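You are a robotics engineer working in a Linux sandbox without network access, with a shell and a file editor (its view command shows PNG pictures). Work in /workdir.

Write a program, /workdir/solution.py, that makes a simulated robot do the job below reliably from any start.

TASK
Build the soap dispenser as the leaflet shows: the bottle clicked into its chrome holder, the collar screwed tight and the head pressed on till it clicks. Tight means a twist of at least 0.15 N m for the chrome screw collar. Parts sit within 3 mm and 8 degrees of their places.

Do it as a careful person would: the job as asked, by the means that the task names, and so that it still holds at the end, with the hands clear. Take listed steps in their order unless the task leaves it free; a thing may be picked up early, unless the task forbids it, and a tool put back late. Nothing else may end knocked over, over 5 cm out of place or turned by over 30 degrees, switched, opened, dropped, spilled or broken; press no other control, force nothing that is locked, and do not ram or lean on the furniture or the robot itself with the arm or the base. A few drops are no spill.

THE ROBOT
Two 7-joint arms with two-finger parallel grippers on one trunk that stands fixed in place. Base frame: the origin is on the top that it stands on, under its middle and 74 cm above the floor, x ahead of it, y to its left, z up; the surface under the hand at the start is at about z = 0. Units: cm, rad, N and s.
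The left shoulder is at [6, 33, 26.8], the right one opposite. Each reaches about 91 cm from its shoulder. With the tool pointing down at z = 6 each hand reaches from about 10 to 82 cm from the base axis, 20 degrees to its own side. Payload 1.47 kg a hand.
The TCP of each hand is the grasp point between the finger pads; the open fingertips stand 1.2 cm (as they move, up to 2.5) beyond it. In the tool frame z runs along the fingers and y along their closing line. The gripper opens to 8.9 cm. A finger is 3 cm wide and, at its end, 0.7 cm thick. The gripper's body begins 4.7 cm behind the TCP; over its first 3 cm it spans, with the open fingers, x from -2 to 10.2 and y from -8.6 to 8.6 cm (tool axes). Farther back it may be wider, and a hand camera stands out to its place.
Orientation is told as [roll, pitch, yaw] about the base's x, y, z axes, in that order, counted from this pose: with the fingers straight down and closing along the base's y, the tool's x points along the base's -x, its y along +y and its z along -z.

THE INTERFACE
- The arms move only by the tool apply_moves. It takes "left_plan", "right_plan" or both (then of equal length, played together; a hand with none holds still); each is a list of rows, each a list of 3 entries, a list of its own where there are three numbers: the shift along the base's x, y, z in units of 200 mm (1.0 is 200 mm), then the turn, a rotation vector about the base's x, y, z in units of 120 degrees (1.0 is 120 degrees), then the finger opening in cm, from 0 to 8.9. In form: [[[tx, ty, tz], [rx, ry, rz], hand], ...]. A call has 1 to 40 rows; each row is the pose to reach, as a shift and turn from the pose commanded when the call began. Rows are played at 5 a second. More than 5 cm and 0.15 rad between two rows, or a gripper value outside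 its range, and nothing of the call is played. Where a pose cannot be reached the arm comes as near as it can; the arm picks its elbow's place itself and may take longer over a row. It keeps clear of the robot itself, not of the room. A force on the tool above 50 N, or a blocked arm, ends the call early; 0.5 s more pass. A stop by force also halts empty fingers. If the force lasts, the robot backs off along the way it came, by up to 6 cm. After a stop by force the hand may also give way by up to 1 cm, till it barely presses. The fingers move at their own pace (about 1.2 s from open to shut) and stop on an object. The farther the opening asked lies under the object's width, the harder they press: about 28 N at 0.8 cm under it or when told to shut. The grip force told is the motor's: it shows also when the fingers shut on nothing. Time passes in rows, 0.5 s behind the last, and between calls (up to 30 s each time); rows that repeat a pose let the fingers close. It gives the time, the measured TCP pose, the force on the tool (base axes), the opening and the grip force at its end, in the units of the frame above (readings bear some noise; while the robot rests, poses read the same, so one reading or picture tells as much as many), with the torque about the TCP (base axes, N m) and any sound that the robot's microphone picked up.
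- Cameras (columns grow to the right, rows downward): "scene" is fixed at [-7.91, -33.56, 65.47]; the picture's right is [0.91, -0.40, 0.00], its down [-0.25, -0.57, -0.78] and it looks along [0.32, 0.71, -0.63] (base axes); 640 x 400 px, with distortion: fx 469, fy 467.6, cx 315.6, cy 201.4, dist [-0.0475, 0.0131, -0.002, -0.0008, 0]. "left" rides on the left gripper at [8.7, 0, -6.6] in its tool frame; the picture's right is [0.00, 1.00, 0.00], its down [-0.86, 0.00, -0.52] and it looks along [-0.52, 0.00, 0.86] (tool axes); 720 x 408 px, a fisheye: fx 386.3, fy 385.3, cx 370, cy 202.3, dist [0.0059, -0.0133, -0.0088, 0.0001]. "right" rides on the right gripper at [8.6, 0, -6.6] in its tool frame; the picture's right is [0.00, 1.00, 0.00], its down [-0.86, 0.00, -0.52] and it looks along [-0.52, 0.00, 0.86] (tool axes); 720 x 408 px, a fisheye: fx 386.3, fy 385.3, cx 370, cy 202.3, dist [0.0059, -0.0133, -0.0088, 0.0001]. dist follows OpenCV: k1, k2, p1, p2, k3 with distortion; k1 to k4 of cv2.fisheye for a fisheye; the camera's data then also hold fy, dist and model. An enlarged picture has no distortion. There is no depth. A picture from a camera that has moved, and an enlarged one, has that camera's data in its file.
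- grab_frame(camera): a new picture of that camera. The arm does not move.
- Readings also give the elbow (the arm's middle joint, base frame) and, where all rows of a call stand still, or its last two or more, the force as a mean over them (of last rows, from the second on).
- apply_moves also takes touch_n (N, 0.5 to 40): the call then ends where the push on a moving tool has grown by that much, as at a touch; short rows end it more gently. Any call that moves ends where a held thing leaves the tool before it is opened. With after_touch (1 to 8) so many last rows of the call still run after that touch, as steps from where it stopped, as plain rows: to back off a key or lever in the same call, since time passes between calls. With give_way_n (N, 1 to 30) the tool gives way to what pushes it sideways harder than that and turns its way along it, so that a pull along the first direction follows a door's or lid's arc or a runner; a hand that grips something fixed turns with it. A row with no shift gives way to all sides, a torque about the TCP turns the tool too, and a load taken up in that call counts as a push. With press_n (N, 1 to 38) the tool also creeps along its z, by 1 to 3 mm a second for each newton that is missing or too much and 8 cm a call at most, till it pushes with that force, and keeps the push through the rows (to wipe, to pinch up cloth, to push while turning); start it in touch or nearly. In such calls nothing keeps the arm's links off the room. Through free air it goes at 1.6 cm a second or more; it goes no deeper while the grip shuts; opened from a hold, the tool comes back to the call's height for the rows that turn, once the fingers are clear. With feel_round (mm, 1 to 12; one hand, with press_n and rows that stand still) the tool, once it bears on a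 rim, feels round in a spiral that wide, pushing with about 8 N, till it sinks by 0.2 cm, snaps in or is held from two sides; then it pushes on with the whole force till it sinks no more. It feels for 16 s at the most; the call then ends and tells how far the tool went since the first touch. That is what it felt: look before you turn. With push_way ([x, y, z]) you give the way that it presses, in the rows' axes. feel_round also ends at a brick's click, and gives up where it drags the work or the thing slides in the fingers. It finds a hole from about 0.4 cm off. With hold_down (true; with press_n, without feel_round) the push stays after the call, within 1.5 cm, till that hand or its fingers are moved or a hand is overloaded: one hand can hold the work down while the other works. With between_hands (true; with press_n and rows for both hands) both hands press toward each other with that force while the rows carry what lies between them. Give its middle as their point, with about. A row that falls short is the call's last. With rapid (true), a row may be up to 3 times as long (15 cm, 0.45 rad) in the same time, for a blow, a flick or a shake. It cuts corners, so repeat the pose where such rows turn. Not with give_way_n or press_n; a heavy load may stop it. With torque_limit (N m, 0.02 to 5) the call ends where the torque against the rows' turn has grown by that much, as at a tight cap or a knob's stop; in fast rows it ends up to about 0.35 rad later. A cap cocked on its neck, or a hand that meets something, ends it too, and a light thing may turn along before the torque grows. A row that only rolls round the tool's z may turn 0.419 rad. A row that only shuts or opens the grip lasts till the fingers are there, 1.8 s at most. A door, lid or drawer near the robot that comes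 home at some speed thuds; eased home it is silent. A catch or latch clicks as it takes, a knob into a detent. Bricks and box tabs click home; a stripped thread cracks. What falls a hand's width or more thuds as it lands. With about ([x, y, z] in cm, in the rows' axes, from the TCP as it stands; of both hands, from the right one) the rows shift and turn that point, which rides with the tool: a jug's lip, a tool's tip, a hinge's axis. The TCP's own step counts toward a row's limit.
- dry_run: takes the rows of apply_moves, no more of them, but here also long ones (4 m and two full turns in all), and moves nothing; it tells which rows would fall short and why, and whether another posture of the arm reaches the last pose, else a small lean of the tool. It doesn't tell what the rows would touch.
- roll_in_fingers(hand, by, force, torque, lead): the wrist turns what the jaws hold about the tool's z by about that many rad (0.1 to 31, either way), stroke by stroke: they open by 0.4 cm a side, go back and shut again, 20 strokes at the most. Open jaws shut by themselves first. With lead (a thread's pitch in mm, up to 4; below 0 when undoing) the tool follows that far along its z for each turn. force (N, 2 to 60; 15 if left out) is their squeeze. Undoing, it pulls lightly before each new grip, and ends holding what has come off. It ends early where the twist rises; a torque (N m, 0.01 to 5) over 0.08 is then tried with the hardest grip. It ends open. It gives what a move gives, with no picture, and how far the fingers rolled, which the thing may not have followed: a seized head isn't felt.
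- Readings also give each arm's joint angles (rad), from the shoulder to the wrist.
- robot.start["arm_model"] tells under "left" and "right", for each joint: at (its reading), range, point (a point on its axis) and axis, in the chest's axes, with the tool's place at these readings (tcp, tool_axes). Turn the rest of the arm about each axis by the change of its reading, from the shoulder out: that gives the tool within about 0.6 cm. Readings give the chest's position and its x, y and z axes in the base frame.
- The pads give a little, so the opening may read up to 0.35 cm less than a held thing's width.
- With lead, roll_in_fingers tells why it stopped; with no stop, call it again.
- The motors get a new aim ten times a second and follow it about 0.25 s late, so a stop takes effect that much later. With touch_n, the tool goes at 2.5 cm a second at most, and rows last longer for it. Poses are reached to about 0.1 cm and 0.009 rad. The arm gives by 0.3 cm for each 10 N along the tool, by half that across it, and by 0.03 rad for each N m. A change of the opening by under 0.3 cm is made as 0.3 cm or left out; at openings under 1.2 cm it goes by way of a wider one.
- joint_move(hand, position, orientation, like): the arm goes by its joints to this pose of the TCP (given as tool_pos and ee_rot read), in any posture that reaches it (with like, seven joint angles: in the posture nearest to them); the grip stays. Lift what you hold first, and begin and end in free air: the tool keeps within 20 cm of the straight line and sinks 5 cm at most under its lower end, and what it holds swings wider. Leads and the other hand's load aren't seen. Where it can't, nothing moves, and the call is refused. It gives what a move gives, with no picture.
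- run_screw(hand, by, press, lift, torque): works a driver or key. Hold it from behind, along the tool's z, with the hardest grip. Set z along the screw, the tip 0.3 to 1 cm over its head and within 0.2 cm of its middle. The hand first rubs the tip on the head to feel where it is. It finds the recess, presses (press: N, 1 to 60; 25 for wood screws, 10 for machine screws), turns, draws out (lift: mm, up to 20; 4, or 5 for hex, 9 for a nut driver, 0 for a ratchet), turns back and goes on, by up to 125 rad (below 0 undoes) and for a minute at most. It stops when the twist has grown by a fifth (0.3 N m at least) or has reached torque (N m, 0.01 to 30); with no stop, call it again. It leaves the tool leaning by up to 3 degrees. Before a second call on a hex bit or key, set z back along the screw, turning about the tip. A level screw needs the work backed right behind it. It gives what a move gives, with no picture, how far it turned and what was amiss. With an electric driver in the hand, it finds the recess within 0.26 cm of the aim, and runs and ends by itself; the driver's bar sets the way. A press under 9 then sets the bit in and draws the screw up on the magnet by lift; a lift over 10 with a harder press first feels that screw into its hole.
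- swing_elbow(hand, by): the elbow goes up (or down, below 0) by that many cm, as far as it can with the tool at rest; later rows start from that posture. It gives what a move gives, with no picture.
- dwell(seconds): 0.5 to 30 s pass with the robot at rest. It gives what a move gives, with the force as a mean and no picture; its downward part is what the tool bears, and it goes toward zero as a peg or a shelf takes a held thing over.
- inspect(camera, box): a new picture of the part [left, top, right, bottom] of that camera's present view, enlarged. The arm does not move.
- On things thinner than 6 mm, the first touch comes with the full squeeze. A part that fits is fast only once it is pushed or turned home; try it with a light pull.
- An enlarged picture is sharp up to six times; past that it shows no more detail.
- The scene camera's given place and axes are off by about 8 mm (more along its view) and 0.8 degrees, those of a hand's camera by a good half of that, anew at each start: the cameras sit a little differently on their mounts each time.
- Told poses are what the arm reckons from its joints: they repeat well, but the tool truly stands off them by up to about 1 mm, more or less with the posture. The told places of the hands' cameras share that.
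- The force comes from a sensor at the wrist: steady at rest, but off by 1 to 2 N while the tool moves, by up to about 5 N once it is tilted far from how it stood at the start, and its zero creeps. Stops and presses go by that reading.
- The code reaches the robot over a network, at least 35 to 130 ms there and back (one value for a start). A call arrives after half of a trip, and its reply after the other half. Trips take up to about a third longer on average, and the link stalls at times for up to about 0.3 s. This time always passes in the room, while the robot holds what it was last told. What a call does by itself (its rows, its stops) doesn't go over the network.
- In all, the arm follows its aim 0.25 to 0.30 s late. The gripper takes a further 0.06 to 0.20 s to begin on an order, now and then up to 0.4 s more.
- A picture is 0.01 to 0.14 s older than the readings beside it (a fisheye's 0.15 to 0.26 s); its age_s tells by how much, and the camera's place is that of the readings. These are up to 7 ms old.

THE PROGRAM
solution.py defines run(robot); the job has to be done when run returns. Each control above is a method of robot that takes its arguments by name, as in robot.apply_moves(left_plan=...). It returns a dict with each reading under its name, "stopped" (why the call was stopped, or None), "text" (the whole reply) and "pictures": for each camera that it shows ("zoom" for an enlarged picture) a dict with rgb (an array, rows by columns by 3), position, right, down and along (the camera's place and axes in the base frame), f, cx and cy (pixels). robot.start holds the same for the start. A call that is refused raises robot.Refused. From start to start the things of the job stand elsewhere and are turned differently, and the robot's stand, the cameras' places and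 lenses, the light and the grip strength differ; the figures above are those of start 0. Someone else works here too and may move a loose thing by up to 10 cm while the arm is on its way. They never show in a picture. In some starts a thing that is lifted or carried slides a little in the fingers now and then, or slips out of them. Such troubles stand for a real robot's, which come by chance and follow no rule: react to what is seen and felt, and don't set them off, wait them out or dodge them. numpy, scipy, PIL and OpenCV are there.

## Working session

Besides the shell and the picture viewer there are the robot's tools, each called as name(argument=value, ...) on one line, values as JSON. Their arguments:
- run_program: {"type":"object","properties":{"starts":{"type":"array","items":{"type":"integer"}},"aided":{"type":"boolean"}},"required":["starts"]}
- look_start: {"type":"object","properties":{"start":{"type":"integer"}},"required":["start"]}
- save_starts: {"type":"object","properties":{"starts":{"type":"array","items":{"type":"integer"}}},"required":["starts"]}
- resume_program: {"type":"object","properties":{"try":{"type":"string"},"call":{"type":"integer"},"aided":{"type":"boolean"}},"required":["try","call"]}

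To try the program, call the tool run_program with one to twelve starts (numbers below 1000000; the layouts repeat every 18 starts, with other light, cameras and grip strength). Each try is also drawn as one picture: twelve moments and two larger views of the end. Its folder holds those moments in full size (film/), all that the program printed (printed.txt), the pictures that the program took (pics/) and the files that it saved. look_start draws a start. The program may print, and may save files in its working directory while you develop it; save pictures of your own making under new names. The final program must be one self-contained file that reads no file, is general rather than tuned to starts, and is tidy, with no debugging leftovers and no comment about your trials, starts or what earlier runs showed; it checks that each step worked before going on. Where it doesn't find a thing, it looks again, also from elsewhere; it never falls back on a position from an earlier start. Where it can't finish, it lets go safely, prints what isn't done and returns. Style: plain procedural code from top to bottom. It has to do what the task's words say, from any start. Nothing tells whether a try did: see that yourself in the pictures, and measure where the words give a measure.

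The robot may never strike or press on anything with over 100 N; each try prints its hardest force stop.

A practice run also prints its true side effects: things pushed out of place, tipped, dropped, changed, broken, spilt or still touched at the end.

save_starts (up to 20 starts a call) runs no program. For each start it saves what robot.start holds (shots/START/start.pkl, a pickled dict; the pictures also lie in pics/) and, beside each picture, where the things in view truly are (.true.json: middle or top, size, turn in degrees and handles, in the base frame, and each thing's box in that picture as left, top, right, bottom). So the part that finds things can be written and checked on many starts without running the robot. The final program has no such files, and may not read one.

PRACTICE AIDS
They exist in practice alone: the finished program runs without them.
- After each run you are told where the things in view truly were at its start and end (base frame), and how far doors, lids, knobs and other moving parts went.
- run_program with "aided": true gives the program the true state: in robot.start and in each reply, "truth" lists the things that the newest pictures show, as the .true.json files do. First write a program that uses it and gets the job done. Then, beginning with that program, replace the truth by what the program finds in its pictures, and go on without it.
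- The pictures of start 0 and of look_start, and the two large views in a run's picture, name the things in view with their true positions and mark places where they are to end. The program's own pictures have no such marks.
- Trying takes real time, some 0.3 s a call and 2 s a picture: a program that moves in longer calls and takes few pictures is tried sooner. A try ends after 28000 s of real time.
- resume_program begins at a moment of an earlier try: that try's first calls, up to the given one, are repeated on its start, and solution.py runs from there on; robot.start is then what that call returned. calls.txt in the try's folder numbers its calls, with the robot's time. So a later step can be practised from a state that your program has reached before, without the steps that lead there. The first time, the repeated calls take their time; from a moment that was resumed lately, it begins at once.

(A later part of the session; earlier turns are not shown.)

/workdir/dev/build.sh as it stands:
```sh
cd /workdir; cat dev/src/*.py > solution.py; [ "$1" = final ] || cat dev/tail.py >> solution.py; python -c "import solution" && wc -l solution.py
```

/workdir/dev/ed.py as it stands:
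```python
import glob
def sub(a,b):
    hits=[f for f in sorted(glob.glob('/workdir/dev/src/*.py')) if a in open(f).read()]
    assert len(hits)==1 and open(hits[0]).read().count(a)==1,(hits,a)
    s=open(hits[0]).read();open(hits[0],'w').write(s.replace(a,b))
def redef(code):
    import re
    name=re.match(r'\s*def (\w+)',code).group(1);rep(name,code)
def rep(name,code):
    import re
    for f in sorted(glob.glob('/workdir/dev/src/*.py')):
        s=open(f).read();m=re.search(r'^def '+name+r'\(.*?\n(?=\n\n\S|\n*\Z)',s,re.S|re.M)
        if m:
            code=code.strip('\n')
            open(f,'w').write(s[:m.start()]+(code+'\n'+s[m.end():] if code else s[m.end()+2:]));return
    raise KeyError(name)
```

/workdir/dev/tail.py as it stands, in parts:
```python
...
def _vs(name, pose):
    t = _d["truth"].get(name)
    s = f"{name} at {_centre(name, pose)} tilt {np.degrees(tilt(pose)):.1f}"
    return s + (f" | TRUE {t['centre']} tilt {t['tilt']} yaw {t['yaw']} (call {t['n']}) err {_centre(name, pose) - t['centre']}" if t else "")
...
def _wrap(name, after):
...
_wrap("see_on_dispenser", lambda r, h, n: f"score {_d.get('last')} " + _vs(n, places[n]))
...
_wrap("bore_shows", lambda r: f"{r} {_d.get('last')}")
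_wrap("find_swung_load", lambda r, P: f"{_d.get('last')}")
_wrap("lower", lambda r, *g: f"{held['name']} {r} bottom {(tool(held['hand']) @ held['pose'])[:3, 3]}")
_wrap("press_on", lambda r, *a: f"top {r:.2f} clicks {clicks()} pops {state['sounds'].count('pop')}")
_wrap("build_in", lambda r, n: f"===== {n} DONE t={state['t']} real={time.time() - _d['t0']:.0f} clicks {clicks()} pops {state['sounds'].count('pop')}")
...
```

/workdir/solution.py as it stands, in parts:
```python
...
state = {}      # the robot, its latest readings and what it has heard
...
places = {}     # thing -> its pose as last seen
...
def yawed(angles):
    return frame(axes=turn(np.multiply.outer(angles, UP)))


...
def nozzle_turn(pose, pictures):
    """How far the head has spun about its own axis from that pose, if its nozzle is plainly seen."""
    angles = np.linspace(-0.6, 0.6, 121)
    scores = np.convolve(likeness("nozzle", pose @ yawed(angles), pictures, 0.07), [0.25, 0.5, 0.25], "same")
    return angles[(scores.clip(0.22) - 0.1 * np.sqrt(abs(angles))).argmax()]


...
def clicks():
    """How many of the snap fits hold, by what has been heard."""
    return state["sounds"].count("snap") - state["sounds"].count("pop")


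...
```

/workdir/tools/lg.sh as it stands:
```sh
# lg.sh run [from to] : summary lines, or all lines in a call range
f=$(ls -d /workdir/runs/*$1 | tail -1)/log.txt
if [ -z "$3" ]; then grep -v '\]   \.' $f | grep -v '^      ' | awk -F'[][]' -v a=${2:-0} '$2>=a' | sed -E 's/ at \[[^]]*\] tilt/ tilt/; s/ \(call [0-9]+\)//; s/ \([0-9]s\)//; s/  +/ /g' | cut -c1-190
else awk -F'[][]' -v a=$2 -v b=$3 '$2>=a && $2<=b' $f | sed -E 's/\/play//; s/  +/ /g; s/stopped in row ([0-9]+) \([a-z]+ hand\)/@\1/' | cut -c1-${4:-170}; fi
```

```bash
cd /workdir && python - <<'E'
exec(open('/workdir/dev/ed.py').read())
sub('scores.clip(0.17)','scores.clip(0.22)')
s=open('dev/tail.py').read()
s=s.replace('_wrap("bore_shows"','_wrap("nozzle_turn", lambda r, p, P: f"{np.degrees(r):.1f} yaw {np.degrees(np.arctan2(p[1, 0], p[0, 0]) + r):.1f}")\n_wrap("comb_table", lambda r, n: _vs(n, places[n]))\n_wrap("bore_shows"')
s=s.replace('''sounds {state['sounds']}''','''clicks {clicks()} pops {state['sounds'].count('pop')}''')
open('dev/tail.py','w').write(s)
E
bash dev/build.sh; cat >> solution.py <<'E'
_entry = entry_poses
def entry_poses(name):
    return _entry(name) @ yawed(0.21 * (name == "head"))
E
```

```text
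2063 solution.py
```

run_program(starts=[3,4,5,10,13,14,15,16], aided=true)

```text
start 3: the program ran to its end; ended at 1015 s after 891 calls; force stops 0; side effects: none; picture: runs/039_start3/film.png
truly, at the start (base frame, cm): blue neck seal middle [33.0, -8.3, 0.5], turned -1.0 degrees; white pump chamber middle [23.4, -11.7, 0.9], turned 47.0 degrees; steel valve ball middle [18.0, -37.7, 2.5], turned -62.0 degrees; steel pump spring middle [19.7, -2.8, 1.3], turned -49.0 degrees; green pump piston middle [23.4, -38.0, 4.2], turned -62.0 degrees; frosted square bottle middle [35.6, -21.7, 2.9], turned -60.0 degrees; chrome screw collar middle [29.7, 18.6, 1.7], turned 14.0 degrees; chrome pump head middle [28.4, -30.5, 1.4], turned -88.0 degrees; leaflet middle [55.0, -15.1, 13.3], turned -90.0 degrees; pump parts board middle [23.4, -42.8, 4.4], turned -62.0 degrees; wash bag middle [38.4, -71.8, 6.3], turned 6.0 degrees; wash bag middle [38.5, 34.1, 6.3], turned -6.0 degrees
truly, at the end (base frame, cm): blue neck seal middle [20.0, -19.0, 11.8], turned -3.0 degrees; white pump chamber middle [20.0, -19.1, 7.0], turned -128.0 degrees; steel valve ball middle [20.0, -19.1, 8.7], turned -135.0 degrees; steel pump spring middle [20.0, -19.1, 9.8], turned -51.0 degrees; green pump piston middle [20.0, -19.1, 14.0], turned -57.0 degrees; frosted square bottle middle [20.0, -19.1, 6.2], turned -2.0 degrees; chrome screw collar middle [20.0, -19.1, 12.0], turned 22.0 degrees; chrome pump head middle [18.3, -19.1, 17.7], turned -90.0 degrees; wash bag middle [38.5, 34.1, 6.3], turned -6.0 degrees; pump parts board middle [23.3, -42.7, 4.4], turned -62.0 degrees
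Mishap: the head is not home
The dispenser is built.

start 4: the program ran to its end; ended at 819 s after 700 calls; force stops 0; side effects: none; picture: runs/039_start4/film.png
truly, at the start (base frame, cm): blue neck seal middle [35.9, -28.2, 0.5], turned 27.0 degrees; white pump chamber middle [19.0, -30.0, 1.0], turned -124.0 degrees; steel valve ball middle [19.9, -41.4, 2.5], turned -100.0 degrees; steel pump spring middle [21.8, -14.9, 1.3], turned 75.0 degrees; green pump piston middle [23.9, -45.0, 4.2], turned -100.0 degrees; frosted square bottle middle [14.3, 1.9, 2.9], turned -70.0 degrees; chrome screw collar middle [15.2, -16.4, 1.7], turned 111.0 degrees; chrome pump head middle [38.6, -20.3, 1.4], turned -161.0 degrees; leaflet middle [55.3, -13.9, 13.3], turned -84.0 degrees; pump parts board middle [21.0, -48.7, 4.4], turned -100.0 degrees; wash bag middle [43.4, -76.8, 6.3], turned 6.0 degrees; wash bag middle [43.5, 29.1, 6.3], turned -6.0 degrees
truly, at the end (base frame, cm): blue neck seal middle [25.0, -24.0, 11.7], turned 41.0 degrees; white pump chamber middle [25.0, -24.0, 7.0], turned -150.0 degrees; steel valve ball middle [25.0, -24.0, 8.7], turned 73.0 degrees; steel pump spring middle [25.0, -24.0, 9.8], turned -33.0 degrees; green pump piston middle [25.0, -24.0, 14.0], turned -100.0 degrees; frosted square bottle middle [25.0, -24.0, 6.2], turned 86.0 degrees; chrome screw collar middle [25.0, -24.0, 12.0], turned 102.0 degrees; chrome pump head middle [23.3, -24.0, 17.8], turned -92.0 degrees; pump parts board middle [21.1, -48.7, 4.4], turned -100.0 degrees
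The dispenser is built.

start 5: the program ran to its end; ended at 861 s after 691 calls; force stops 0; side effects: none; picture: runs/039_start5/film.png
truly, at the start (base frame, cm): blue neck seal middle [37.1, 13.6, 0.5], turned -9.0 degrees; white pump chamber middle [26.4, 3.2, 1.3], turned -42.0 degrees; steel valve ball middle [17.9, -1.1, 2.5], turned -94.0 degrees; steel pump spring middle [26.5, 11.0, 1.3], turned 81.0 degrees; green pump piston middle [22.3, -4.2, 4.2], turned -94.0 degrees; frosted square bottle middle [29.2, 21.5, 2.9], turned 145.0 degrees; chrome screw collar middle [20.7, 32.1, 1.7], turned 86.0 degrees; chrome pump head middle [7.7, -23.0, 1.4], turned 70.0 degrees; leaflet middle [53.3, 13.8, 13.3], turned -85.0 degrees; pump parts board middle [19.8, -8.2, 4.4], turned -94.0 degrees; wash bag middle [38.5, 64.1, 6.3], turned -6.0 degrees
truly, at the end (base frame, cm): blue neck seal middle [20.0, 11.0, 11.8], turned -32.0 degrees; white pump chamber middle [20.1, 11.0, 7.0], turned -56.0 degrees; steel valve ball middle [20.1, 11.0, 8.7], turned -103.0 degrees; steel pump spring middle [20.0, 11.0, 9.8], turned 65.0 degrees; green pump piston middle [20.0, 11.0, 14.0], turned -98.0 degrees; frosted square bottle middle [20.0, 11.0, 6.2], turned -4.0 degrees; chrome screw collar middle [20.0, 11.0, 12.0], turned 92.0 degrees; chrome pump head middle [18.3, 11.1, 17.8], turned -91.0 degrees; wash bag middle [38.4, -41.8, 6.3], turned 6.0 degrees
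The dispenser is built.

start 10: the program ran to its end; ended at 891 s after 735 calls; force stops 0; side effects: none; picture: runs/039_start10/film.png
truly, at the start (base frame, cm): blue neck seal middle [27.5, -8.0, 0.5], turned -19.0 degrees; white pump chamber middle [17.5, -37.8, 1.0], turned 165.0 degrees; steel valve ball middle [28.6, -31.3, 2.5], turned -95.0 degrees; steel pump spring middle [16.4, -18.7, 1.3], turned -139.0 degrees; green pump piston middle [32.9, -34.5, 4.2], turned -95.0 degrees; frosted square bottle middle [38.2, 12.0, 2.9], turned 57.0 degrees; chrome screw collar middle [24.4, 12.5, 1.7], turned -99.0 degrees; chrome pump head middle [42.1, -49.2, 1.4], turned 94.0 degrees; wash bag middle [48.4, -71.8, 6.3], turned 6.0 degrees; pump parts board middle [30.3, -38.5, 4.4], turned -95.0 degrees; leaflet middle [62.4, -32.0, 13.3], turned -99.0 degrees; wash bag middle [48.5, 34.1, 6.3], turned -6.0 degrees
truly, at the end (base frame, cm): blue neck seal middle [30.0, -19.0, 11.8], turned -30.0 degrees; white pump chamber middle [29.9, -19.0, 7.0], turned -145.0 degrees; steel valve ball middle [29.9, -19.0, 8.7], turned -76.0 degrees; steel pump spring middle [29.9, -18.9, 9.8], turned -103.0 degrees; green pump piston middle [30.0, -19.0, 14.0], turned -81.0 degrees; frosted square bottle middle [30.0, -19.0, 6.2], turned -3.0 degrees; chrome screw collar middle [30.0, -19.0, 12.0], turned -139.0 degrees; chrome pump head middle [28.3, -19.0, 17.7], turned -91.0 degrees; pump parts board middle [30.3, -38.5, 4.4], turned -95.0 degrees
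The dispenser is built.

start 13: the program ran to its end; ended at 728 s after 598 calls; force stops 0; side effects: none; picture: runs/039_start13/film.png
truly, at the start (base frame, cm): blue neck seal middle [45.0, -19.1, 0.5], turned 166.0 degrees; white pump chamber middle [40.9, -53.8, 1.0], turned 88.0 degrees; steel valve ball middle [29.6, -32.0, 2.5], turned -90.0 degrees; steel pump spring middle [15.5, -16.1, 1.3], turned 60.0 degrees; green pump piston middle [34.2, -34.8, 4.2], turned -90.0 degrees; frosted square bottle middle [43.9, -32.4, 2.9], turned -80.0 degrees; chrome screw collar middle [37.5, 12.3, 1.7], turned 46.0 degrees; chrome pump head middle [20.0, -35.8, 1.4], turned -1.0 degrees; leaflet middle [63.2, -11.5, 13.3], turned -86.0 degrees; pump parts board middle [32.0, -39.0, 4.4], turned -90.0 degrees; wash bag middle [48.4, -71.8, 6.3], turned 6.0 degrees; wash bag middle [48.5, 34.1, 6.3], turned -6.0 degrees
truly, at the end (base frame, cm): blue neck seal middle [30.0, -19.0, 11.8], turned 177.0 degrees; white pump chamber middle [30.0, -19.0, 7.0], turned -30.0 degrees; steel valve ball middle [30.0, -19.0, 8.7], turned 146.0 degrees; steel pump spring middle [30.0, -19.0, 9.8], turned 67.0 degrees; green pump piston middle [30.0, -19.0, 14.0], turned -61.0 degrees; frosted square bottle middle [30.0, -19.0, 6.2], turned 86.0 degrees; chrome screw collar middle [30.0, -19.0, 12.0], turned -7.0 degrees; chrome pump head middle [28.3, -19.0, 17.8], turned -89.0 degrees; pump parts board middle [32.0, -39.0, 4.4], turned -90.0 degrees
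The dispenser is built.

start 14: the program ran to its end; ended at 914 s after 721 calls; force stops 0; side effects: none; picture: runs/039_start14/film.png
truly, at the start (base frame, cm): blue neck seal middle [23.5, 15.3, 0.5], turned -152.0 degrees; white pump chamber middle [25.1, -21.5, 1.8], turned 24.0 degrees; steel valve ball middle [18.8, -13.2, 2.5], turned -57.0 degrees; steel pump spring middle [36.1, 12.9, 1.3], turned 99.0 degrees; green pump piston middle [24.2, -13.1, 4.2], turned -57.0 degrees; frosted square bottle middle [21.0, 24.0, 2.9], turned -23.0 degrees; chrome screw collar middle [31.0, 36.3, 1.7], turned -125.0 degrees; chrome pump head middle [40.0, 19.4, 1.4], turned 9.0 degrees; wash bag middle [43.5, 59.1, 6.3], turned -6.0 degrees; leaflet middle [58.0, 5.2, 13.3], turned -86.0 degrees; pump parts board middle [24.6, -17.8, 4.4], turned -57.0 degrees
truly, at the end (base frame, cm): blue neck seal middle [25.0, 6.0, 11.8], turned -157.0 degrees; white pump chamber middle [25.0, 6.0, 7.0], turned -79.0 degrees; steel valve ball middle [25.0, 6.0, 8.7], turned -144.0 degrees; steel pump spring middle [25.0, 6.1, 9.8], turned 91.0 degrees; green pump piston middle [24.9, 6.1, 14.0], turned -57.0 degrees; frosted square bottle middle [25.0, 6.0, 6.2], turned -1.0 degrees; chrome screw collar middle [25.0, 6.0, 12.0], turned 170.0 degrees; chrome pump head middle [23.3, 6.1, 17.9], turned -91.0 degrees; wash bag middle [43.4, -46.8, 6.3], turned 6.0 degrees; wash bag middle [43.5, 59.1, 6.3], turned -6.0 degrees
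Mishap: the bottle has slipped out of the fingers
The dispenser is built.

start 15: the program ran to its end; ended at 1332 s after 803 calls; force stops 0; side effects: none; picture: runs/039_start15/film.png
truly, at the start (base frame, cm): blue neck seal middle [30.5, -6.0, 0.5], turned -176.0 degrees; white pump chamber middle [49.7, -42.4, 1.0], turned -34.0 degrees; steel valve ball middle [27.6, -33.7, 2.5], turned -84.0 degrees; steel pump spring middle [15.8, -31.1, 1.3], turned -63.0 degrees; green pump piston middle [32.5, -35.9, 4.2], turned -84.0 degrees; frosted square bottle middle [14.6, -10.1, 2.9], turned -178.0 degrees; chrome screw collar middle [48.5, -11.2, 1.7], turned -8.0 degrees; chrome pump head middle [44.8, -25.7, 1.4], turned -121.0 degrees; leaflet middle [64.0, -8.2, 13.3], turned -86.0 degrees; wash bag middle [48.4, -71.8, 6.3], turned 6.0 degrees; pump parts board middle [30.8, -40.3, 4.4], turned -84.0 degrees
truly, at the end (base frame, cm): blue neck seal middle [30.0, -19.0, 11.8], turned 170.0 degrees; white pump chamber middle [30.1, -19.0, 7.0], turned -140.0 degrees; steel valve ball middle [27.6, -33.7, 2.5], turned -84.0 degrees; steel pump spring middle [15.8, -31.1, 1.3], turned -63.0 degrees; green pump piston middle [32.5, -35.9, 4.2], turned -84.0 degrees; frosted square bottle middle [30.0, -19.0, 6.2], turned -1.0 degrees; chrome screw collar middle [48.5, -11.2, 1.7], turned -8.0 degrees; chrome pump head middle [44.8, -25.7, 1.4], turned -121.0 degrees; pump parts board middle [30.8, -40.3, 4.4], turned -84.0 degrees
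Mishap: the bottle does not go in as it is held
Mishap: the chamber is not home
Mishap: the chamber is not where it was seen
Mishap: the chamber is not in sight
Mishap: the chamber is not in sight
Mishap: the chamber is not in sight
Mishap: the chamber is not where it was seen
Mishap: the chamber is not in sight
Mishap: the chamber is not in sight
Mishap: the chamber is not in sight
Mishap: the chamber is not in sight
Not done: chamber, ball, spring, piston, collar, head

start 16: the program ran to its end; ended at 1238 s after 1012 calls; force stops 0; side effects: none; picture: runs/039_start16/film.png
truly, at the start (base frame, cm): blue neck seal middle [29.7, 0.9, 0.5], turned 93.0 degrees; white pump chamber middle [22.3, 11.0, 1.0], turned -61.0 degrees; steel valve ball middle [17.4, -4.9, 2.5], turned -111.0 degrees; steel pump spring middle [35.9, -28.9, 1.3], turned 95.0 degrees; green pump piston middle [20.7, -9.2, 4.2], turned -111.0 degrees; frosted square bottle middle [17.6, 13.6, 2.9], turned 113.0 degrees; chrome screw collar middle [28.7, 31.0, 1.7], turned -38.0 degrees; chrome pump head middle [30.1, 10.2, 1.4], turned 170.0 degrees; leaflet middle [58.5, 1.0, 13.3], turned -89.0 degrees; pump parts board middle [17.2, -12.3, 4.4], turned -111.0 degrees; wash bag middle [43.5, 59.1, 6.3], turned -6.0 degrees
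truly, at the end (base frame, cm): blue neck seal middle [24.9, 6.0, 11.8], turned 92.0 degrees; white pump chamber middle [25.0, 6.0, 7.0], turned -123.0 degrees; steel valve ball middle [25.0, 6.0, 8.7], turned -113.0 degrees; steel pump spring middle [25.0, 5.9, 9.8], turned 155.0 degrees; green pump piston middle [25.0, 6.0, 14.0], turned -121.0 degrees; frosted square bottle middle [25.0, 6.0, 6.2], turned 0.0 degrees; chrome screw collar middle [25.0, 6.0, 12.0], turned -56.0 degrees; chrome pump head middle [23.3, 6.0, 17.8], turned -91.0 degrees; wash bag middle [43.4, -46.8, 6.3], turned 6.0 degrees; wash bag middle [43.5, 59.1, 6.3], turned -6.0 degrees
Mishap: the bottle does not go in as it is held
The dispenser is built.
```

```bash
cd /workdir; bash tools/lg.sh 039_start15 | head -75
```

```text
[19] fit_mount left 0.58
[35] fit_mount right 0.54
[35] survey 
[45] plan_grasp seal goalz 11.8 right pitch 0 width 3.8 merit 2.02 at [30.26 -6.08 2.8 ] way [0. 0. 8.]
[59] plan_grasp bottle goalz 0.6 left pitch 90 width 5.8 merit 0.99 at [ 12.98 -10.95 3.46] way [0. 0. 8.]
[66] find_near score 0.29 bottle tilt 90.0 | TRUE [14.6, -10.1, 2.9] tilt 90 yaw -178.0 err [ 0.01 -0.06 -0.01]
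[71] close_in bottle True last score [0.34]
[73] note_load in tool [-1.45 -0.01 0.59] bottle tilt 90.0 | TRUE [14.6, -10.2, 2.9] tilt 90 yaw -66.0 err [ 0.03 -0.03 -0.02]
[76] measure_load scores [0.55] in tool [-1.45 -0. 0.59] bottle tilt 90.3 | TRUE [14.6, -10.2, 11.0] tilt 90 yaw -115.0 err [ 0.02 -0.05 -0.01]
[76] PRINT Mishap: the bottle does not go in as it is held
[77] measure_load scores [0.55] in tool [-1.45 -0. 0.59] bottle tilt 90.3 | TRUE [14.6, -10.2, 11.0] tilt 90 yaw -113.0 err [ 0.02 -0.05 -0.01]
[81] measure_load scores [0.48] in tool [-1.45 -0. 0.59] bottle tilt 89.9 | TRUE [24.0, 6.9, 10.3] tilt 90 yaw 72.0 err [ 0.03 0.04 -0.05]
[97] plan_grasp seal goalz 11.8 right pitch 0 width 3.8 merit 2.02 at [30.26 -6.08 2.8 ] way [0. 0. 8.]
[106] plan_grasp bottle goalz 0.6 left pitch 50 width 5.8 merit 1.63 at [23.97 5.01 3.49] way [0. 0. 8.]
[111] find_near score 0.45 bottle tilt 90.0 | TRUE [23.9, 6.9, 2.9] tilt 90 yaw -1.0 err [ 0.06 0.02 -0.01]
[116] close_in bottle True last score [0.52]
[118] note_load in tool [-1.02 0. 1.67] bottle tilt 89.9 | TRUE [23.9, 6.9, 2.9] tilt 90 yaw -3.0 err [0.05 0.02 0.01]
[121] measure_load scores [0.56] in tool [-1.02 0. 1.67] bottle tilt 90.3 | TRUE [23.9, 6.9, 11.0] tilt 90 yaw -44.0 err [ 0.08 -0. 0.02]
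[124] REFUSED joint_move it found no way there; nothing moved
[125] REFUSED joint_move it found no way there; nothing moved
[126] REFUSED joint_move it found no way there; nothing moved
[128] REFUSED joint_move it found no way there; nothing moved
[129] REFUSED joint_move it found no way there; nothing moved
[130] REFUSED joint_move it found no way there; nothing moved
[131] measure_load scores [0.45] in tool [-1.02 0. 1.67] bottle tilt 44.9 | TRUE [39.5, -11.0, 16.3] tilt 45 yaw 118.0 err [ 0.07 -0.04 0.03]
[140] aim score [0.47] spot [ 29.95 -19.02 0. ] holder tilt 0.0
[141] measure_load scores [0.48] in tool [-1.02 0. 1.67] bottle tilt 0.1 | TRUE [29.8, -19.1, 13.5] tilt 0 yaw 0.0 err [ 0.07 -0. 0.01]
[144] lower bottle True bottom [ 29.99 -19.03 0.67]
[156] see_on_dispenser score [0.41] bottle tilt 1.2 | TRUE [30.0, -19.0, 6.3] tilt 0 yaw -1.0 err [-0.1 0.06 -0.02]
[169] press_on top 11.88 clicks 1 pops 0
[169] build_in ===== bottle DONE t=207.5 real=351 clicks 1 pops 0 (12s)
[179] plan_grasp seal goalz 11.8 right pitch 0 width 3.8 merit 2.02 at [30.26 -6.08 2.8 ] way [0. 0. 8.]
[185] find_near score 0.50 seal tilt 0.0 | TRUE [30.5, -6.0, 0.5] tilt 0 yaw -176.0 err [-0.08 0.15 -0.05]
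[190] close_in seal True last score [0.44]
[192] note_load in tool [-0.03 0. 2.31] seal tilt 0.0 | TRUE [30.4, -5.9, 0.5] tilt 0 yaw -176.0 err [-0.02 0.03 -0.04]
[195] measure_load scores [0.54] in tool [-0.03 0. 2.31] seal tilt 0.0 | TRUE [30.4, -5.8, 8.4] tilt 0 yaw -176.0 err [ 0.04 -0.02 -0.01]
[203] aim score [0.4] spot [ 29.96 -19.02 0. ] bottle tilt 0.0 | TRUE [30.0, -19.0, 6.2] tilt 0 yaw -1.0 err [-0.04 -0.02 0.02]
[204] measure_load scores [0.53] in tool [-0.04 0. 2.31] seal tilt 0.3 | TRUE [30.0, -19.0, 16.3] tilt 0 yaw 169.0 err [-0.03 -0.01 -0. ]
[207] lower seal True bottom [ 30. -19.03 11.81]
[217] see_on_dispenser score [0.47] seal tilt 0.9 | TRUE [30.0, -19.0, 12.2] tilt 0 yaw 170.0 err [-0.06 -0.02 -0.05]
[230] press_on top 12.19 clicks 1 pops 0
[230] build_in ===== seal DONE t=265.1 real=420 clicks 1 pops 0
[240] plan_grasp chamber goalz 6.2 right pitch 70 width 2.22 merit 1.38 at [ 47.63 -45.21 3.2 ] way [0. 0. 8.]
[246] find_near score 0.49 chamber tilt 83.0 | TRUE [49.7, -42.4, 1.0] tilt 83 yaw -34.0 err [0.06 0.07 0.05]
[251] close_in chamber True last score [0.36]
[253] note_load in tool [-2.43 -0. 2.77] chamber tilt 83.0 | TRUE [49.7, -42.4, 1.0] tilt 83 yaw -34.0 err [-0.03 -0.05 0.03]
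[256] measure_load scores [0.44] in tool [-2.43 -0. 2.77] chamber tilt 83.0 | TRUE [49.7, -42.4, 9.0] tilt 83 yaw -34.0 err [-0.05 -0.06 0.01]
[264] aim score [0.39] spot [ 29.98 -18.94 0. ] seal tilt 0.0 | TRUE [30.0, -19.0, 11.8] tilt 0 yaw 170.0 err [-0.02 0.06 -0.03]
[265] measure_load scores [0.55] in tool [-2.43 -0.01 2.77] chamber tilt 0.2 | TRUE [29.9, -19.0, 21.6] tilt 0 yaw -135.0 err [ 0.05 -0.05 0.09]
[268] lower chamber True bottom [ 29.95 -18.91 6.23]
[285] see_on_dispenser score [0.38] chamber tilt 14.8 | TRUE [30.4, -19.0, 10.9] tilt 19 yaw -130.0 err [-0.43 0.06 -0.14]
[300] press_on top 14.93 clicks 1 pops 0
[300] PRINT Mishap: the chamber is not home
[301] plan_grasp chamber goalz 6.2 NONE (339s)
[308] PRINT Mishap: the chamber is not where it was seen
[329] survey 
[370] PRINT Mishap: the chamber is not in sight
[390] survey 
[431] PRINT Mishap: the chamber is not in sight
[451] survey 
[492] PRINT Mishap: the chamber is not in sight
[512] survey 
[553] comb_table chamber tilt 72.6 | TRUE [30.1, -19.0, 7.0] tilt 0 yaw -140.0 err [ 1.7 -5.51 -4.84] (16s)
[554] plan_grasp chamber goalz 6.2 NONE (396s)
[560] PRINT Mishap: the chamber is not where it was seen
[580] survey 
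[621] PRINT Mishap: the chamber is not in sight
[641] survey 
[681] PRINT Mishap: the chamber is not in sight
[701] survey 
[741] PRINT Mishap: the chamber is not in sight
[761] survey 
[802] PRINT Mishap: the chamber is not in sight
[803] PRINT Not done: chamber, ball, spring, piston, collar, head
[803] END cpu 1121 real 2325
```

```bash
cd /workdir && for s in 3 4 5 10 13 14 16; do grep -h -e "collar DONE" -e "head DONE" -e END -e MOVED runs/039_start$s/log.txt | cut -c1-120 | tr '\n' ' '; echo; done; bash tools/lg.sh 039_start3 | grep -A60 "collar DONE" | cut -c1-150
```

```text
[132] MOVED seal [33.0, -8.3, 0.5] -> [35.2, -1.9, 0.5] since call 131 [605] build_in ===== collar DONE t=706.1 real=1079 clicks 1 pops 3 (11s) [888] build_in ===== head DONE t=1007.8 real=1708 clicks 2 pops 3 (32s) [891] END cpu 168 real 1713 
[605] build_in ===== collar DONE t=711.7 real=1055 clicks 1 pops 2 (15s) [698] build_in ===== head DONE t=814.6 real=1208 clicks 2 pops 2 (18s) [700] END cpu 161 real 1210 
[569] build_in ===== collar DONE t=728.6 real=1110 clicks 1 pops 2 (18s) [689] build_in ===== head DONE t=855.5 real=1318 clicks 2 pops 2 (23s) [691] END cpu 162 real 1321 
[607] build_in ===== collar DONE t=744.6 real=1076 clicks 1 pops 1 (10s) [733] build_in ===== head DONE t=886.0 real=1335 clicks 2 pops 1 (16s) [735] END cpu 131 real 1338 
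[490] build_in ===== collar DONE t=601.5 real=890 clicks 1 pops 1 (10s) [596] build_in ===== head DONE t=723.5 real=1078 clicks 2 pops 1 (25s) [598] END cpu 114 real 1081 
[81] MOVED seal [23.5, 15.3, 0.5] -> [16.2, 4.3, 0.5] since call 79 [627] build_in ===== collar DONE t=804.4 real=1144 clicks 1 pops 1 (8s) [719] build_in ===== head DONE t=909.2 real=1301 clicks 2 pops 1 (15s) [721] END cpu 174 real 1304 
[916] build_in ===== collar DONE t=1127.4 real=1601 clicks 1 pops 1 (11s) [1010] build_in ===== head DONE t=1232.8 real=1772 clicks 2 pops 1 (14s) [1012] END cpu 215 real 1776 
[605] build_in ===== collar DONE t=706.1 real=1079 clicks 1 pops 3 (11s)
[619] plan_grasp head goalz 16.9 left pitch 0 width 3.12 merit 2.21 at [ 30. -30.45 3.89] way [0. 0. 8.] (13s)
[626] find_near score 0.52 head tilt 0.0 | TRUE [28.4, -30.5, 1.4] tilt 0 yaw -88.0 err [-0.07 0.07 -0. ]
[631] close_in head True last score [0.48]
[633] note_load in tool [0.13 0.01 2.56] head tilt 0.0 | TRUE [28.4, -30.4, 1.4] tilt 0 yaw -87.0 err [ 0.03 -0. 0.03]
[636] nozzle_turn 1.1 yaw -86.9
[636] measure_load scores [-0.01 -0.02] in tool [0.12 0.01 2.57] head tilt 0.0 | TRUE [28.4, -30.5, 9.4] tilt 0 yaw -87.0 err [0.02 0.01 0.01]
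[647] aim score [0.14] spot [ 19.9 -19.3 0. ] piston tilt 1.8 | TRUE [20.0, -19.1, 14.0] tilt 0 yaw -42.0 err [-0.03 -0.28 -0. ]
[648] nozzle_turn 0.6 yaw -77.0
[648] measure_load scores [-0.03 -0.03] in tool [0.24 0.01 2.55] head tilt 5.4 | TRUE [18.3, -19.4, 22.7] tilt 6 yaw -78.0 err [ 0.07 -0. -0.04]
[672] lower head True bottom [ 20.07 -19.34 17.3 ]
[699] nozzle_turn 0.0 yaw -81.4
[699] see_on_dispenser score [-0.02 -0.02] head tilt 0.7 | TRUE [18.4, -19.5, 18.1] tilt 15 yaw -78.0 err [ 0.01 -0.18 0.02]
[724] press_on top 19.58 clicks 1 pops 3
[730] nozzle_turn 1.1 yaw -80.5
[730] see_on_dispenser score [-0.02 -0.02] head tilt 3.3 | TRUE [18.4, -19.7, 18.0] tilt 15 yaw -78.0 err [-0.07 -0.11 -0.14]
[754] press_on top 19.59 clicks 1 pops 3
[754] PRINT Mishap: the head is not home
[768] plan_grasp head goalz 16.9 right pitch 0 width 3.12 merit 2.19 at [ 19.96 -19.61 19.58] way [0. 0. 8.] (11s)
[774] find_near score 0.47 head tilt 15.0 | TRUE [18.4, -19.7, 18.0] tilt 16 yaw -78.0 err [ 0.04 -0.29 0.05]
[774] close_in head False last score [0.47]
[788] plan_grasp head goalz 16.9 right pitch -10 width 3.12 merit 2.14 at [ 20.05 -19.99 19.51] way [ 0.63 -0.88 7.93] (11s)
[793] find_near score 0.45 head tilt 15.0 | TRUE [18.4, -19.7, 18.0] tilt 16 yaw -78.0 err [ 0.04 -0.24 0.05]
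[798] close_in head True last score [0.44]
[800] note_load in tool [ 0.36 -0.01 1.39] head tilt 15.6 | TRUE [18.4, -19.8, 18.0] tilt 16 yaw -78.0 err [ 0.15 -0.13 0.05]
[803] nozzle_turn -4.6 yaw -81.1
[803] measure_load scores [-0.01 -0.01] in tool [ 0.36 -0.01 1.39] head tilt 15.2 | TRUE [18.4, -19.8, 26.1] tilt 16 yaw -77.0 err [ 0.16 -0.04 -0.02]
[810] aim score [0.28] spot [ 19.99 -19.24 0. ] piston tilt 3.0 | TRUE [20.0, -19.1, 14.0] tilt 0 yaw -41.0 err [-0.08 -0.31 -0. ]
[811] nozzle_turn 0.0 yaw -77.7
[811] measure_load scores [0. 0.] in tool [ 0.36 -0.02 1.38] head tilt 0.1 | TRUE [18.2, -19.6, 22.7] tilt 1 yaw -74.0 err [0.17 0.07 0.09]
[821] lower head True bottom [ 19.96 -19.21 17.36]
[846] nozzle_turn 0.0 yaw -74.0
[846] see_on_dispenser score [-0. -0.] head tilt 6.9 | TRUE [18.3, -19.6, 17.8] tilt 12 yaw -74.0 err [-0.13 0. 0.14]
[867] press_on top 19.09 clicks 2 pops 3
[874] nozzle_turn 0.6 yaw -74.3
[874] see_on_dispenser score [-0.08 -0.08] head tilt 2.4 | TRUE [18.4, -19.5, 17.7] tilt 2 yaw -74.0 err [-0.06 -0.02 0.04]
[888] nozzle_turn -7.4 yaw -89.8
[888] see_on_dispenser score [-0.01 -0.04] head tilt 4.5 | TRUE [18.3, -19.1, 17.7] tilt 2 yaw -90.0 err [ 0.17 -0.07 -0.2 ]
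[888] build_in ===== head DONE t=1007.8 real=1708 clicks 2 pops 3 (32s)
[891] PRINT The dispenser is built.
[891] END cpu 168 real 1713
```

```bash
cd /workdir && bash tools/lg.sh 039_start15 265 300 | grep -v dry | head -38; for s in 3 4 5 10 13 14 15 16; do echo "== $s"; bash tools/lg.sh 039_start$s | grep -e "plan_grasp chamber goalz 6.2 [lr]" -e "measure_load.*chamber" -e "see_on_dispenser.*chamber" | tail -4 | sed -n '1p;3,4p' | cut -c1-150; grep "leave_in/move" runs/039_start$s/log.txt | cut -c1-150; done
```

```text
 seal at [30.26 -6.08 0.45] tilt 0.0 | TRUE [30.5, -6.0, 0.5] tilt 0 yaw -176.0 (call 35) err [-0.24 -0.08 -0.05]
[265] measure_load scores [0.55] in tool [-2.43 -0.01 2.77] chamber at [ 29.95 -19.05 21.69] tilt 0.2 | TRUE [29.9, -19.0, 21.6] tilt 0 yaw -135.0 (call 265) err [ 0.05 -
[266] . lower/move r [31.25, -20.24, 22.42] F [0.5, -0.3, 0.3] Mz 0.04 o 2.2 27.2 {'touch_n': 4} 
[267] . lower/move r [31.29, -20.23, 21.39] F [0.3, -0.3, 0.3] Mz 0.02 o 2.2 27.3 {'touch_n': 4} 
[268] . lower/move r [31.25, -20.16, 14.94] F [0.0, -0.1, 0.1] Mz 0.01 o 2.2 26.8 {'touch_n': 2.5} 
[268] lower chamber True bottom [ 29.95 -18.91 6.23] (0s)
[269] . leave_in/move r [31.27, -20.16, 14.95] F [0.2, 0.1, 0.0] Mz 0.06 o 2.2 27.0 {'touch_n': 2.5} 
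[270] . let_go/grip r [31.27, -20.15, 14.94] F [0.1, -0.3, 0.0] Mz 0.01 o 2.72 0.0 
[271] . let_go/grip r [31.27, -20.15, 14.93] F [0.4, -0.3, 0.2] Mz 0.02 o 3.19 0.1 
[272] . leave_in/grip r [31.27, -20.15, 14.93] F [0.2, -0.3, 0.1] Mz 0.0 o 4.6 0.0 
[273] . leave_in/grip r [31.27, -20.15, 14.93] F [0.2, -0.4, 0.1] Mz 0.0 o 7.52 0.0 
[274] . glide/move r [31.19, -20.25, 24.92] F [0.2, -0.5, 0.2] Mz -0.01 o 7.52 0.1 
[275] . go/grip r [31.21, -20.25, 24.92] F [0.4, -0.7, 0.3] Mz -0.01 o 1.96 0.0 
[277] . go_to_any/travel/swing r [29.97, -19.01, 22.51] F [0.2, -0.1, 0.7] Mz 0.01 o 1.96 0.2 
[280] . glide/move r [31.95, -25.05, 22.5] F [0.3, 0.1, 0.4] Mz 0.02 o 1.96 0.0 
[284] . glide/move r [27.95, -27.04, 22.47] F [0.1, -0.3, 0.4] Mz 0.01 o 1.96 0.0 
[285] see_on_dispenser score [0.38] chamber at [ 29.97 -18.94 10.76] tilt 14.8 | TRUE [30.4, -19.0, 10.9] tilt 19 yaw -130.0 (call 285) err [-0.43 0.06 -0.14] (1s)
[286] . glide/move r [28.6, -19.04, 22.49] F [0.5, -0.6, 0.8] Mz 0.02 o 1.96 0.2 
[287] . come_down/move r [28.56, -19.04, 19.99] F [0.3, -0.1, 0.5] Mz 0.0 o 1.96 0.1 {'touch_n': 4} 
[288] . come_down/move r [28.54, -19.05, 19.43] F [0.2, -0.1, 0.6] Mz 0.01 o 1.96 0.0 {'touch_n': 4} 
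[289] . come_down/move r [28.61, -19.01, 19.12] F [0.3, -0.4, 3.1] Mz 0.01 o 1.96 0.5 {'touch_n': 4} 
[290] . press_on/move r [28.68, -19.05, 19.09] F [0.4, -0.2, 1.7] Mz 0.01 o 1.96 0.3 {'touch_n': 3} @5: TOUCH as 
[291] . press_on/press r [28.62, -19.04, 19.08] F [0.8, -0.8, 3.9] Mz 0.0 o 1.96 0.2 
[292] . press_on/press r [28.62, -19.05, 18.62] F [0.2, -0.3, 0.5] Mz 0.01 o 1.96 0.0 
[293] . press_on/press r [28.68, -19.13, 18.51] F [0.4, -0.2, 0.8] Mz 0.01 o 1.96 0.0 
[294] . press_on/press r [28.67, -18.94, 18.33] F [0.5, -0.3, 0.9] Mz 0.02 o 1.96 0.1 
[295] . press_on/press r [28.69, -19.11, 18.09] F [0.2, -0.4, 0.6] Mz 0.02 o 1.96 0.0 
[296] . press_on/press r [28.77, -19.03, 17.91] F [0.2, 0.0, 0.8] Mz 0.02 o 1.96 0.0 
[297] . press_on/press r [28.6, -19.06, 17.7] F [0.3, 0.3, 0.5] Mz 0.02 o 1.96 0.1 
[298] . press_on/press r [28.76, -19.06, 17.48] F [0.5, -0.1, 0.3] Mz 0.01 o 1.96 0.0 
[299] . press_on/press r [28.68, -19.1, 17.47] F [0.7, -0.2, 0.5] Mz 0.02 o 1.96 0.1 
[300] . glide/move r [28.55, -19.02, 22.5] F [-0.1, -0.4, 0.0] Mz 0.01 o 1.96 0.0 
[300] press_on top 14.93 clicks 1 pops 0 (0s)
[300] PRINT Mishap: the chamber is not home
== 3
[226] plan_grasp chamber goalz 6.2 right pitch 50 width 2.22 merit 0.72 at [ 26.37 -13.3 3.61] way [0. 0. 8.]
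[252] measure_load scores [0.55] in tool [-1.34 0.01 3.91] chamber tilt 0.1 | TRUE [19.8, -19.1, 21.5] tilt 1 yaw -124.0 err [ 0.13 -0.07 0.15]
[271] see_on_dispenser score [0.38] chamber tilt 0.9 | TRUE [20.1, -19.0, 7.0] tilt 1 yaw -130.0 err [0.07 0.06 0.05]
[256]   . leave_in/move/play r [22.11, -19.52, 15.22] F [0.1, -0.8, -0.1] Mz -0.08 o 2.08 27.0 {'touch_n': 2.5}  
== 4
[268] plan_grasp chamber goalz 6.2 right pitch 70 width 2.22 merit 1.37 at [30.46 -1.31 3.22] way [0. 0. 8.]
[293] measure_load scores [0.51] in tool [-2.5 0.01 2.85] chamber tilt 0.1 | TRUE [24.9, -23.8, 21.7] tilt 0 yaw -148.0 err [ 0.04 -0.06 -0.01]
[309] see_on_dispenser score [0.43] chamber tilt 0.4 | TRUE [25.1, -24.1, 7.0] tilt 0 yaw -134.0 err [-0.01 -0.04 -0.04]
[297]   . leave_in/move/play r [25.98, -25.65, 14.91] F [0.0, 0.2, 0.3] Mz -0.01 o 2.2 26.9 {'touch_n': 2.5}  
== 5
[203] plan_grasp chamber goalz 6.2 left pitch 80 width 2.22 merit 1.23 at [24.27 0.88 3.65] way [0. 0. 8.]
[228] measure_load scores [0.58] in tool [-3.01 0. 2.39] chamber tilt 0.3 | TRUE [19.9, 11.1, 21.8] tilt 0 yaw -62.0 err [ 0.01 -0.07 -0.07]
[245] see_on_dispenser score [0.42] chamber tilt 0.2 | TRUE [20.0, 11.0, 7.0] tilt 0 yaw -51.0 err [ 0.05 -0.02 0.01]
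[232]   . leave_in/move/play l [21.66, 11.84, 14.54] F [-3.3, 3.1, -3.5] Mz 0.64 o 2.21 26.6 {'touch_n': 2.5}  
== 10
[275] plan_grasp chamber goalz 6.2 right pitch 60 width 2.22 merit 0.75 at [ 18.95 -34.87 3.7 ] way [0. 0. 8.]
[302] measure_load scores [0.52] in tool [-1.86 -0.01 3.78] chamber tilt 0.1 | TRUE [30.0, -19.0, 21.7] tilt 0 yaw -151.0 err [ 0.02 -0. 0.04]
[318] see_on_dispenser score [0.46] chamber tilt 0.3 | TRUE [30.0, -19.0, 7.0] tilt 0 yaw -158.0 err [ 0.06 -0.06 0.04]
[306]   . leave_in/move/play r [31.7, -20.57, 15.19] F [0.7, 0.2, 0.2] Mz 0.09 o 2.12 27.2 {'touch_n': 2.5}  
== 13
[169] plan_grasp chamber goalz 6.2 right pitch 70 width 2.22 merit 1.35 at [ 37.93 -54.67 3.2 ] way [0. 0. 8.]
[194] measure_load scores [0.55] in tool [-2.54 0. 2.78] chamber tilt 0.2 | TRUE [30.1, -18.9, 21.7] tilt 0 yaw -26.0 err [ 0. -0.03 0.05]
[210] see_on_dispenser score [0.38] chamber tilt 0.7 | TRUE [30.1, -19.0, 7.0] tilt 1 yaw -26.0 err [-0.03 -0.13 -0.16]
[198]   . leave_in/move/play r [31.26, -20.21, 15.02] F [0.3, -1.6, -2.1] Mz -0.09 o 2.2 20.9 {'touch_n': 2.5}  
== 14
[301] plan_grasp chamber goalz 6.2 left pitch 70 width 2.22 merit 1.38 at [ 38.07 -13.13 3.16] way [0. 0. 8.]
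[327] measure_load scores [0.57] in tool [-2.49 -0.02 2.63] chamber tilt 0.1 | TRUE [24.8, 5.9, 21.5] tilt 0 yaw -59.0 err [0.15 0.12 0.18]
[344] see_on_dispenser score [0.5] chamber tilt 0.2 | TRUE [24.9, 6.0, 7.0] tilt 0 yaw -74.0 err [ 0.06 0.06 -0.05]
[331]   . leave_in/move/play l [26.37, 6.85, 14.79] F [1.2, 0.5, 0.2] Mz 0.0 o 2.2 20.6 {'touch_n': 2.5}  
== 15
[240] plan_grasp chamber goalz 6.2 right pitch 70 width 2.22 merit 1.38 at [ 47.63 -45.21 3.2 ] way [0. 0. 8.]
[265] measure_load scores [0.55] in tool [-2.43 -0.01 2.77] chamber tilt 0.2 | TRUE [29.9, -19.0, 21.6] tilt 0 yaw -135.0 err [ 0.05 -0.05 0.09]
[285] see_on_dispenser score [0.38] chamber tilt 14.8 | TRUE [30.4, -19.0, 10.9] tilt 19 yaw -130.0 err [-0.43 0.06 -0.14]
[269]   . leave_in/move/play r [31.27, -20.16, 14.95] F [0.2, 0.1, 0.0] Mz 0.06 o 2.2 27.0 {'touch_n': 2.5}  
== 16
[592] plan_grasp chamber goalz 6.2 right pitch 70 width 2.22 merit 1.32 at [36.5 24.6 3.24] way [0. 0. 8.]
[618] measure_load scores [0.57] in tool [-2.45 0.01 2.96] chamber tilt 0.1 | TRUE [24.8, 5.9, 21.7] tilt 1 yaw -105.0 err [ 0.04 -0.02 -0.03]
[634] see_on_dispenser score [0.39] chamber tilt 0.4 | TRUE [25.0, 6.0, 7.0] tilt 0 yaw -111.0 err [-0.18 0.13 -0.12]
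[622]   . leave_in/move/play r [26.93, 5.44, 14.88] F [0.6, -0.7, 0.3] Mz -0.08 o 2.21 27.5 {'touch_n': 2.5}  
```

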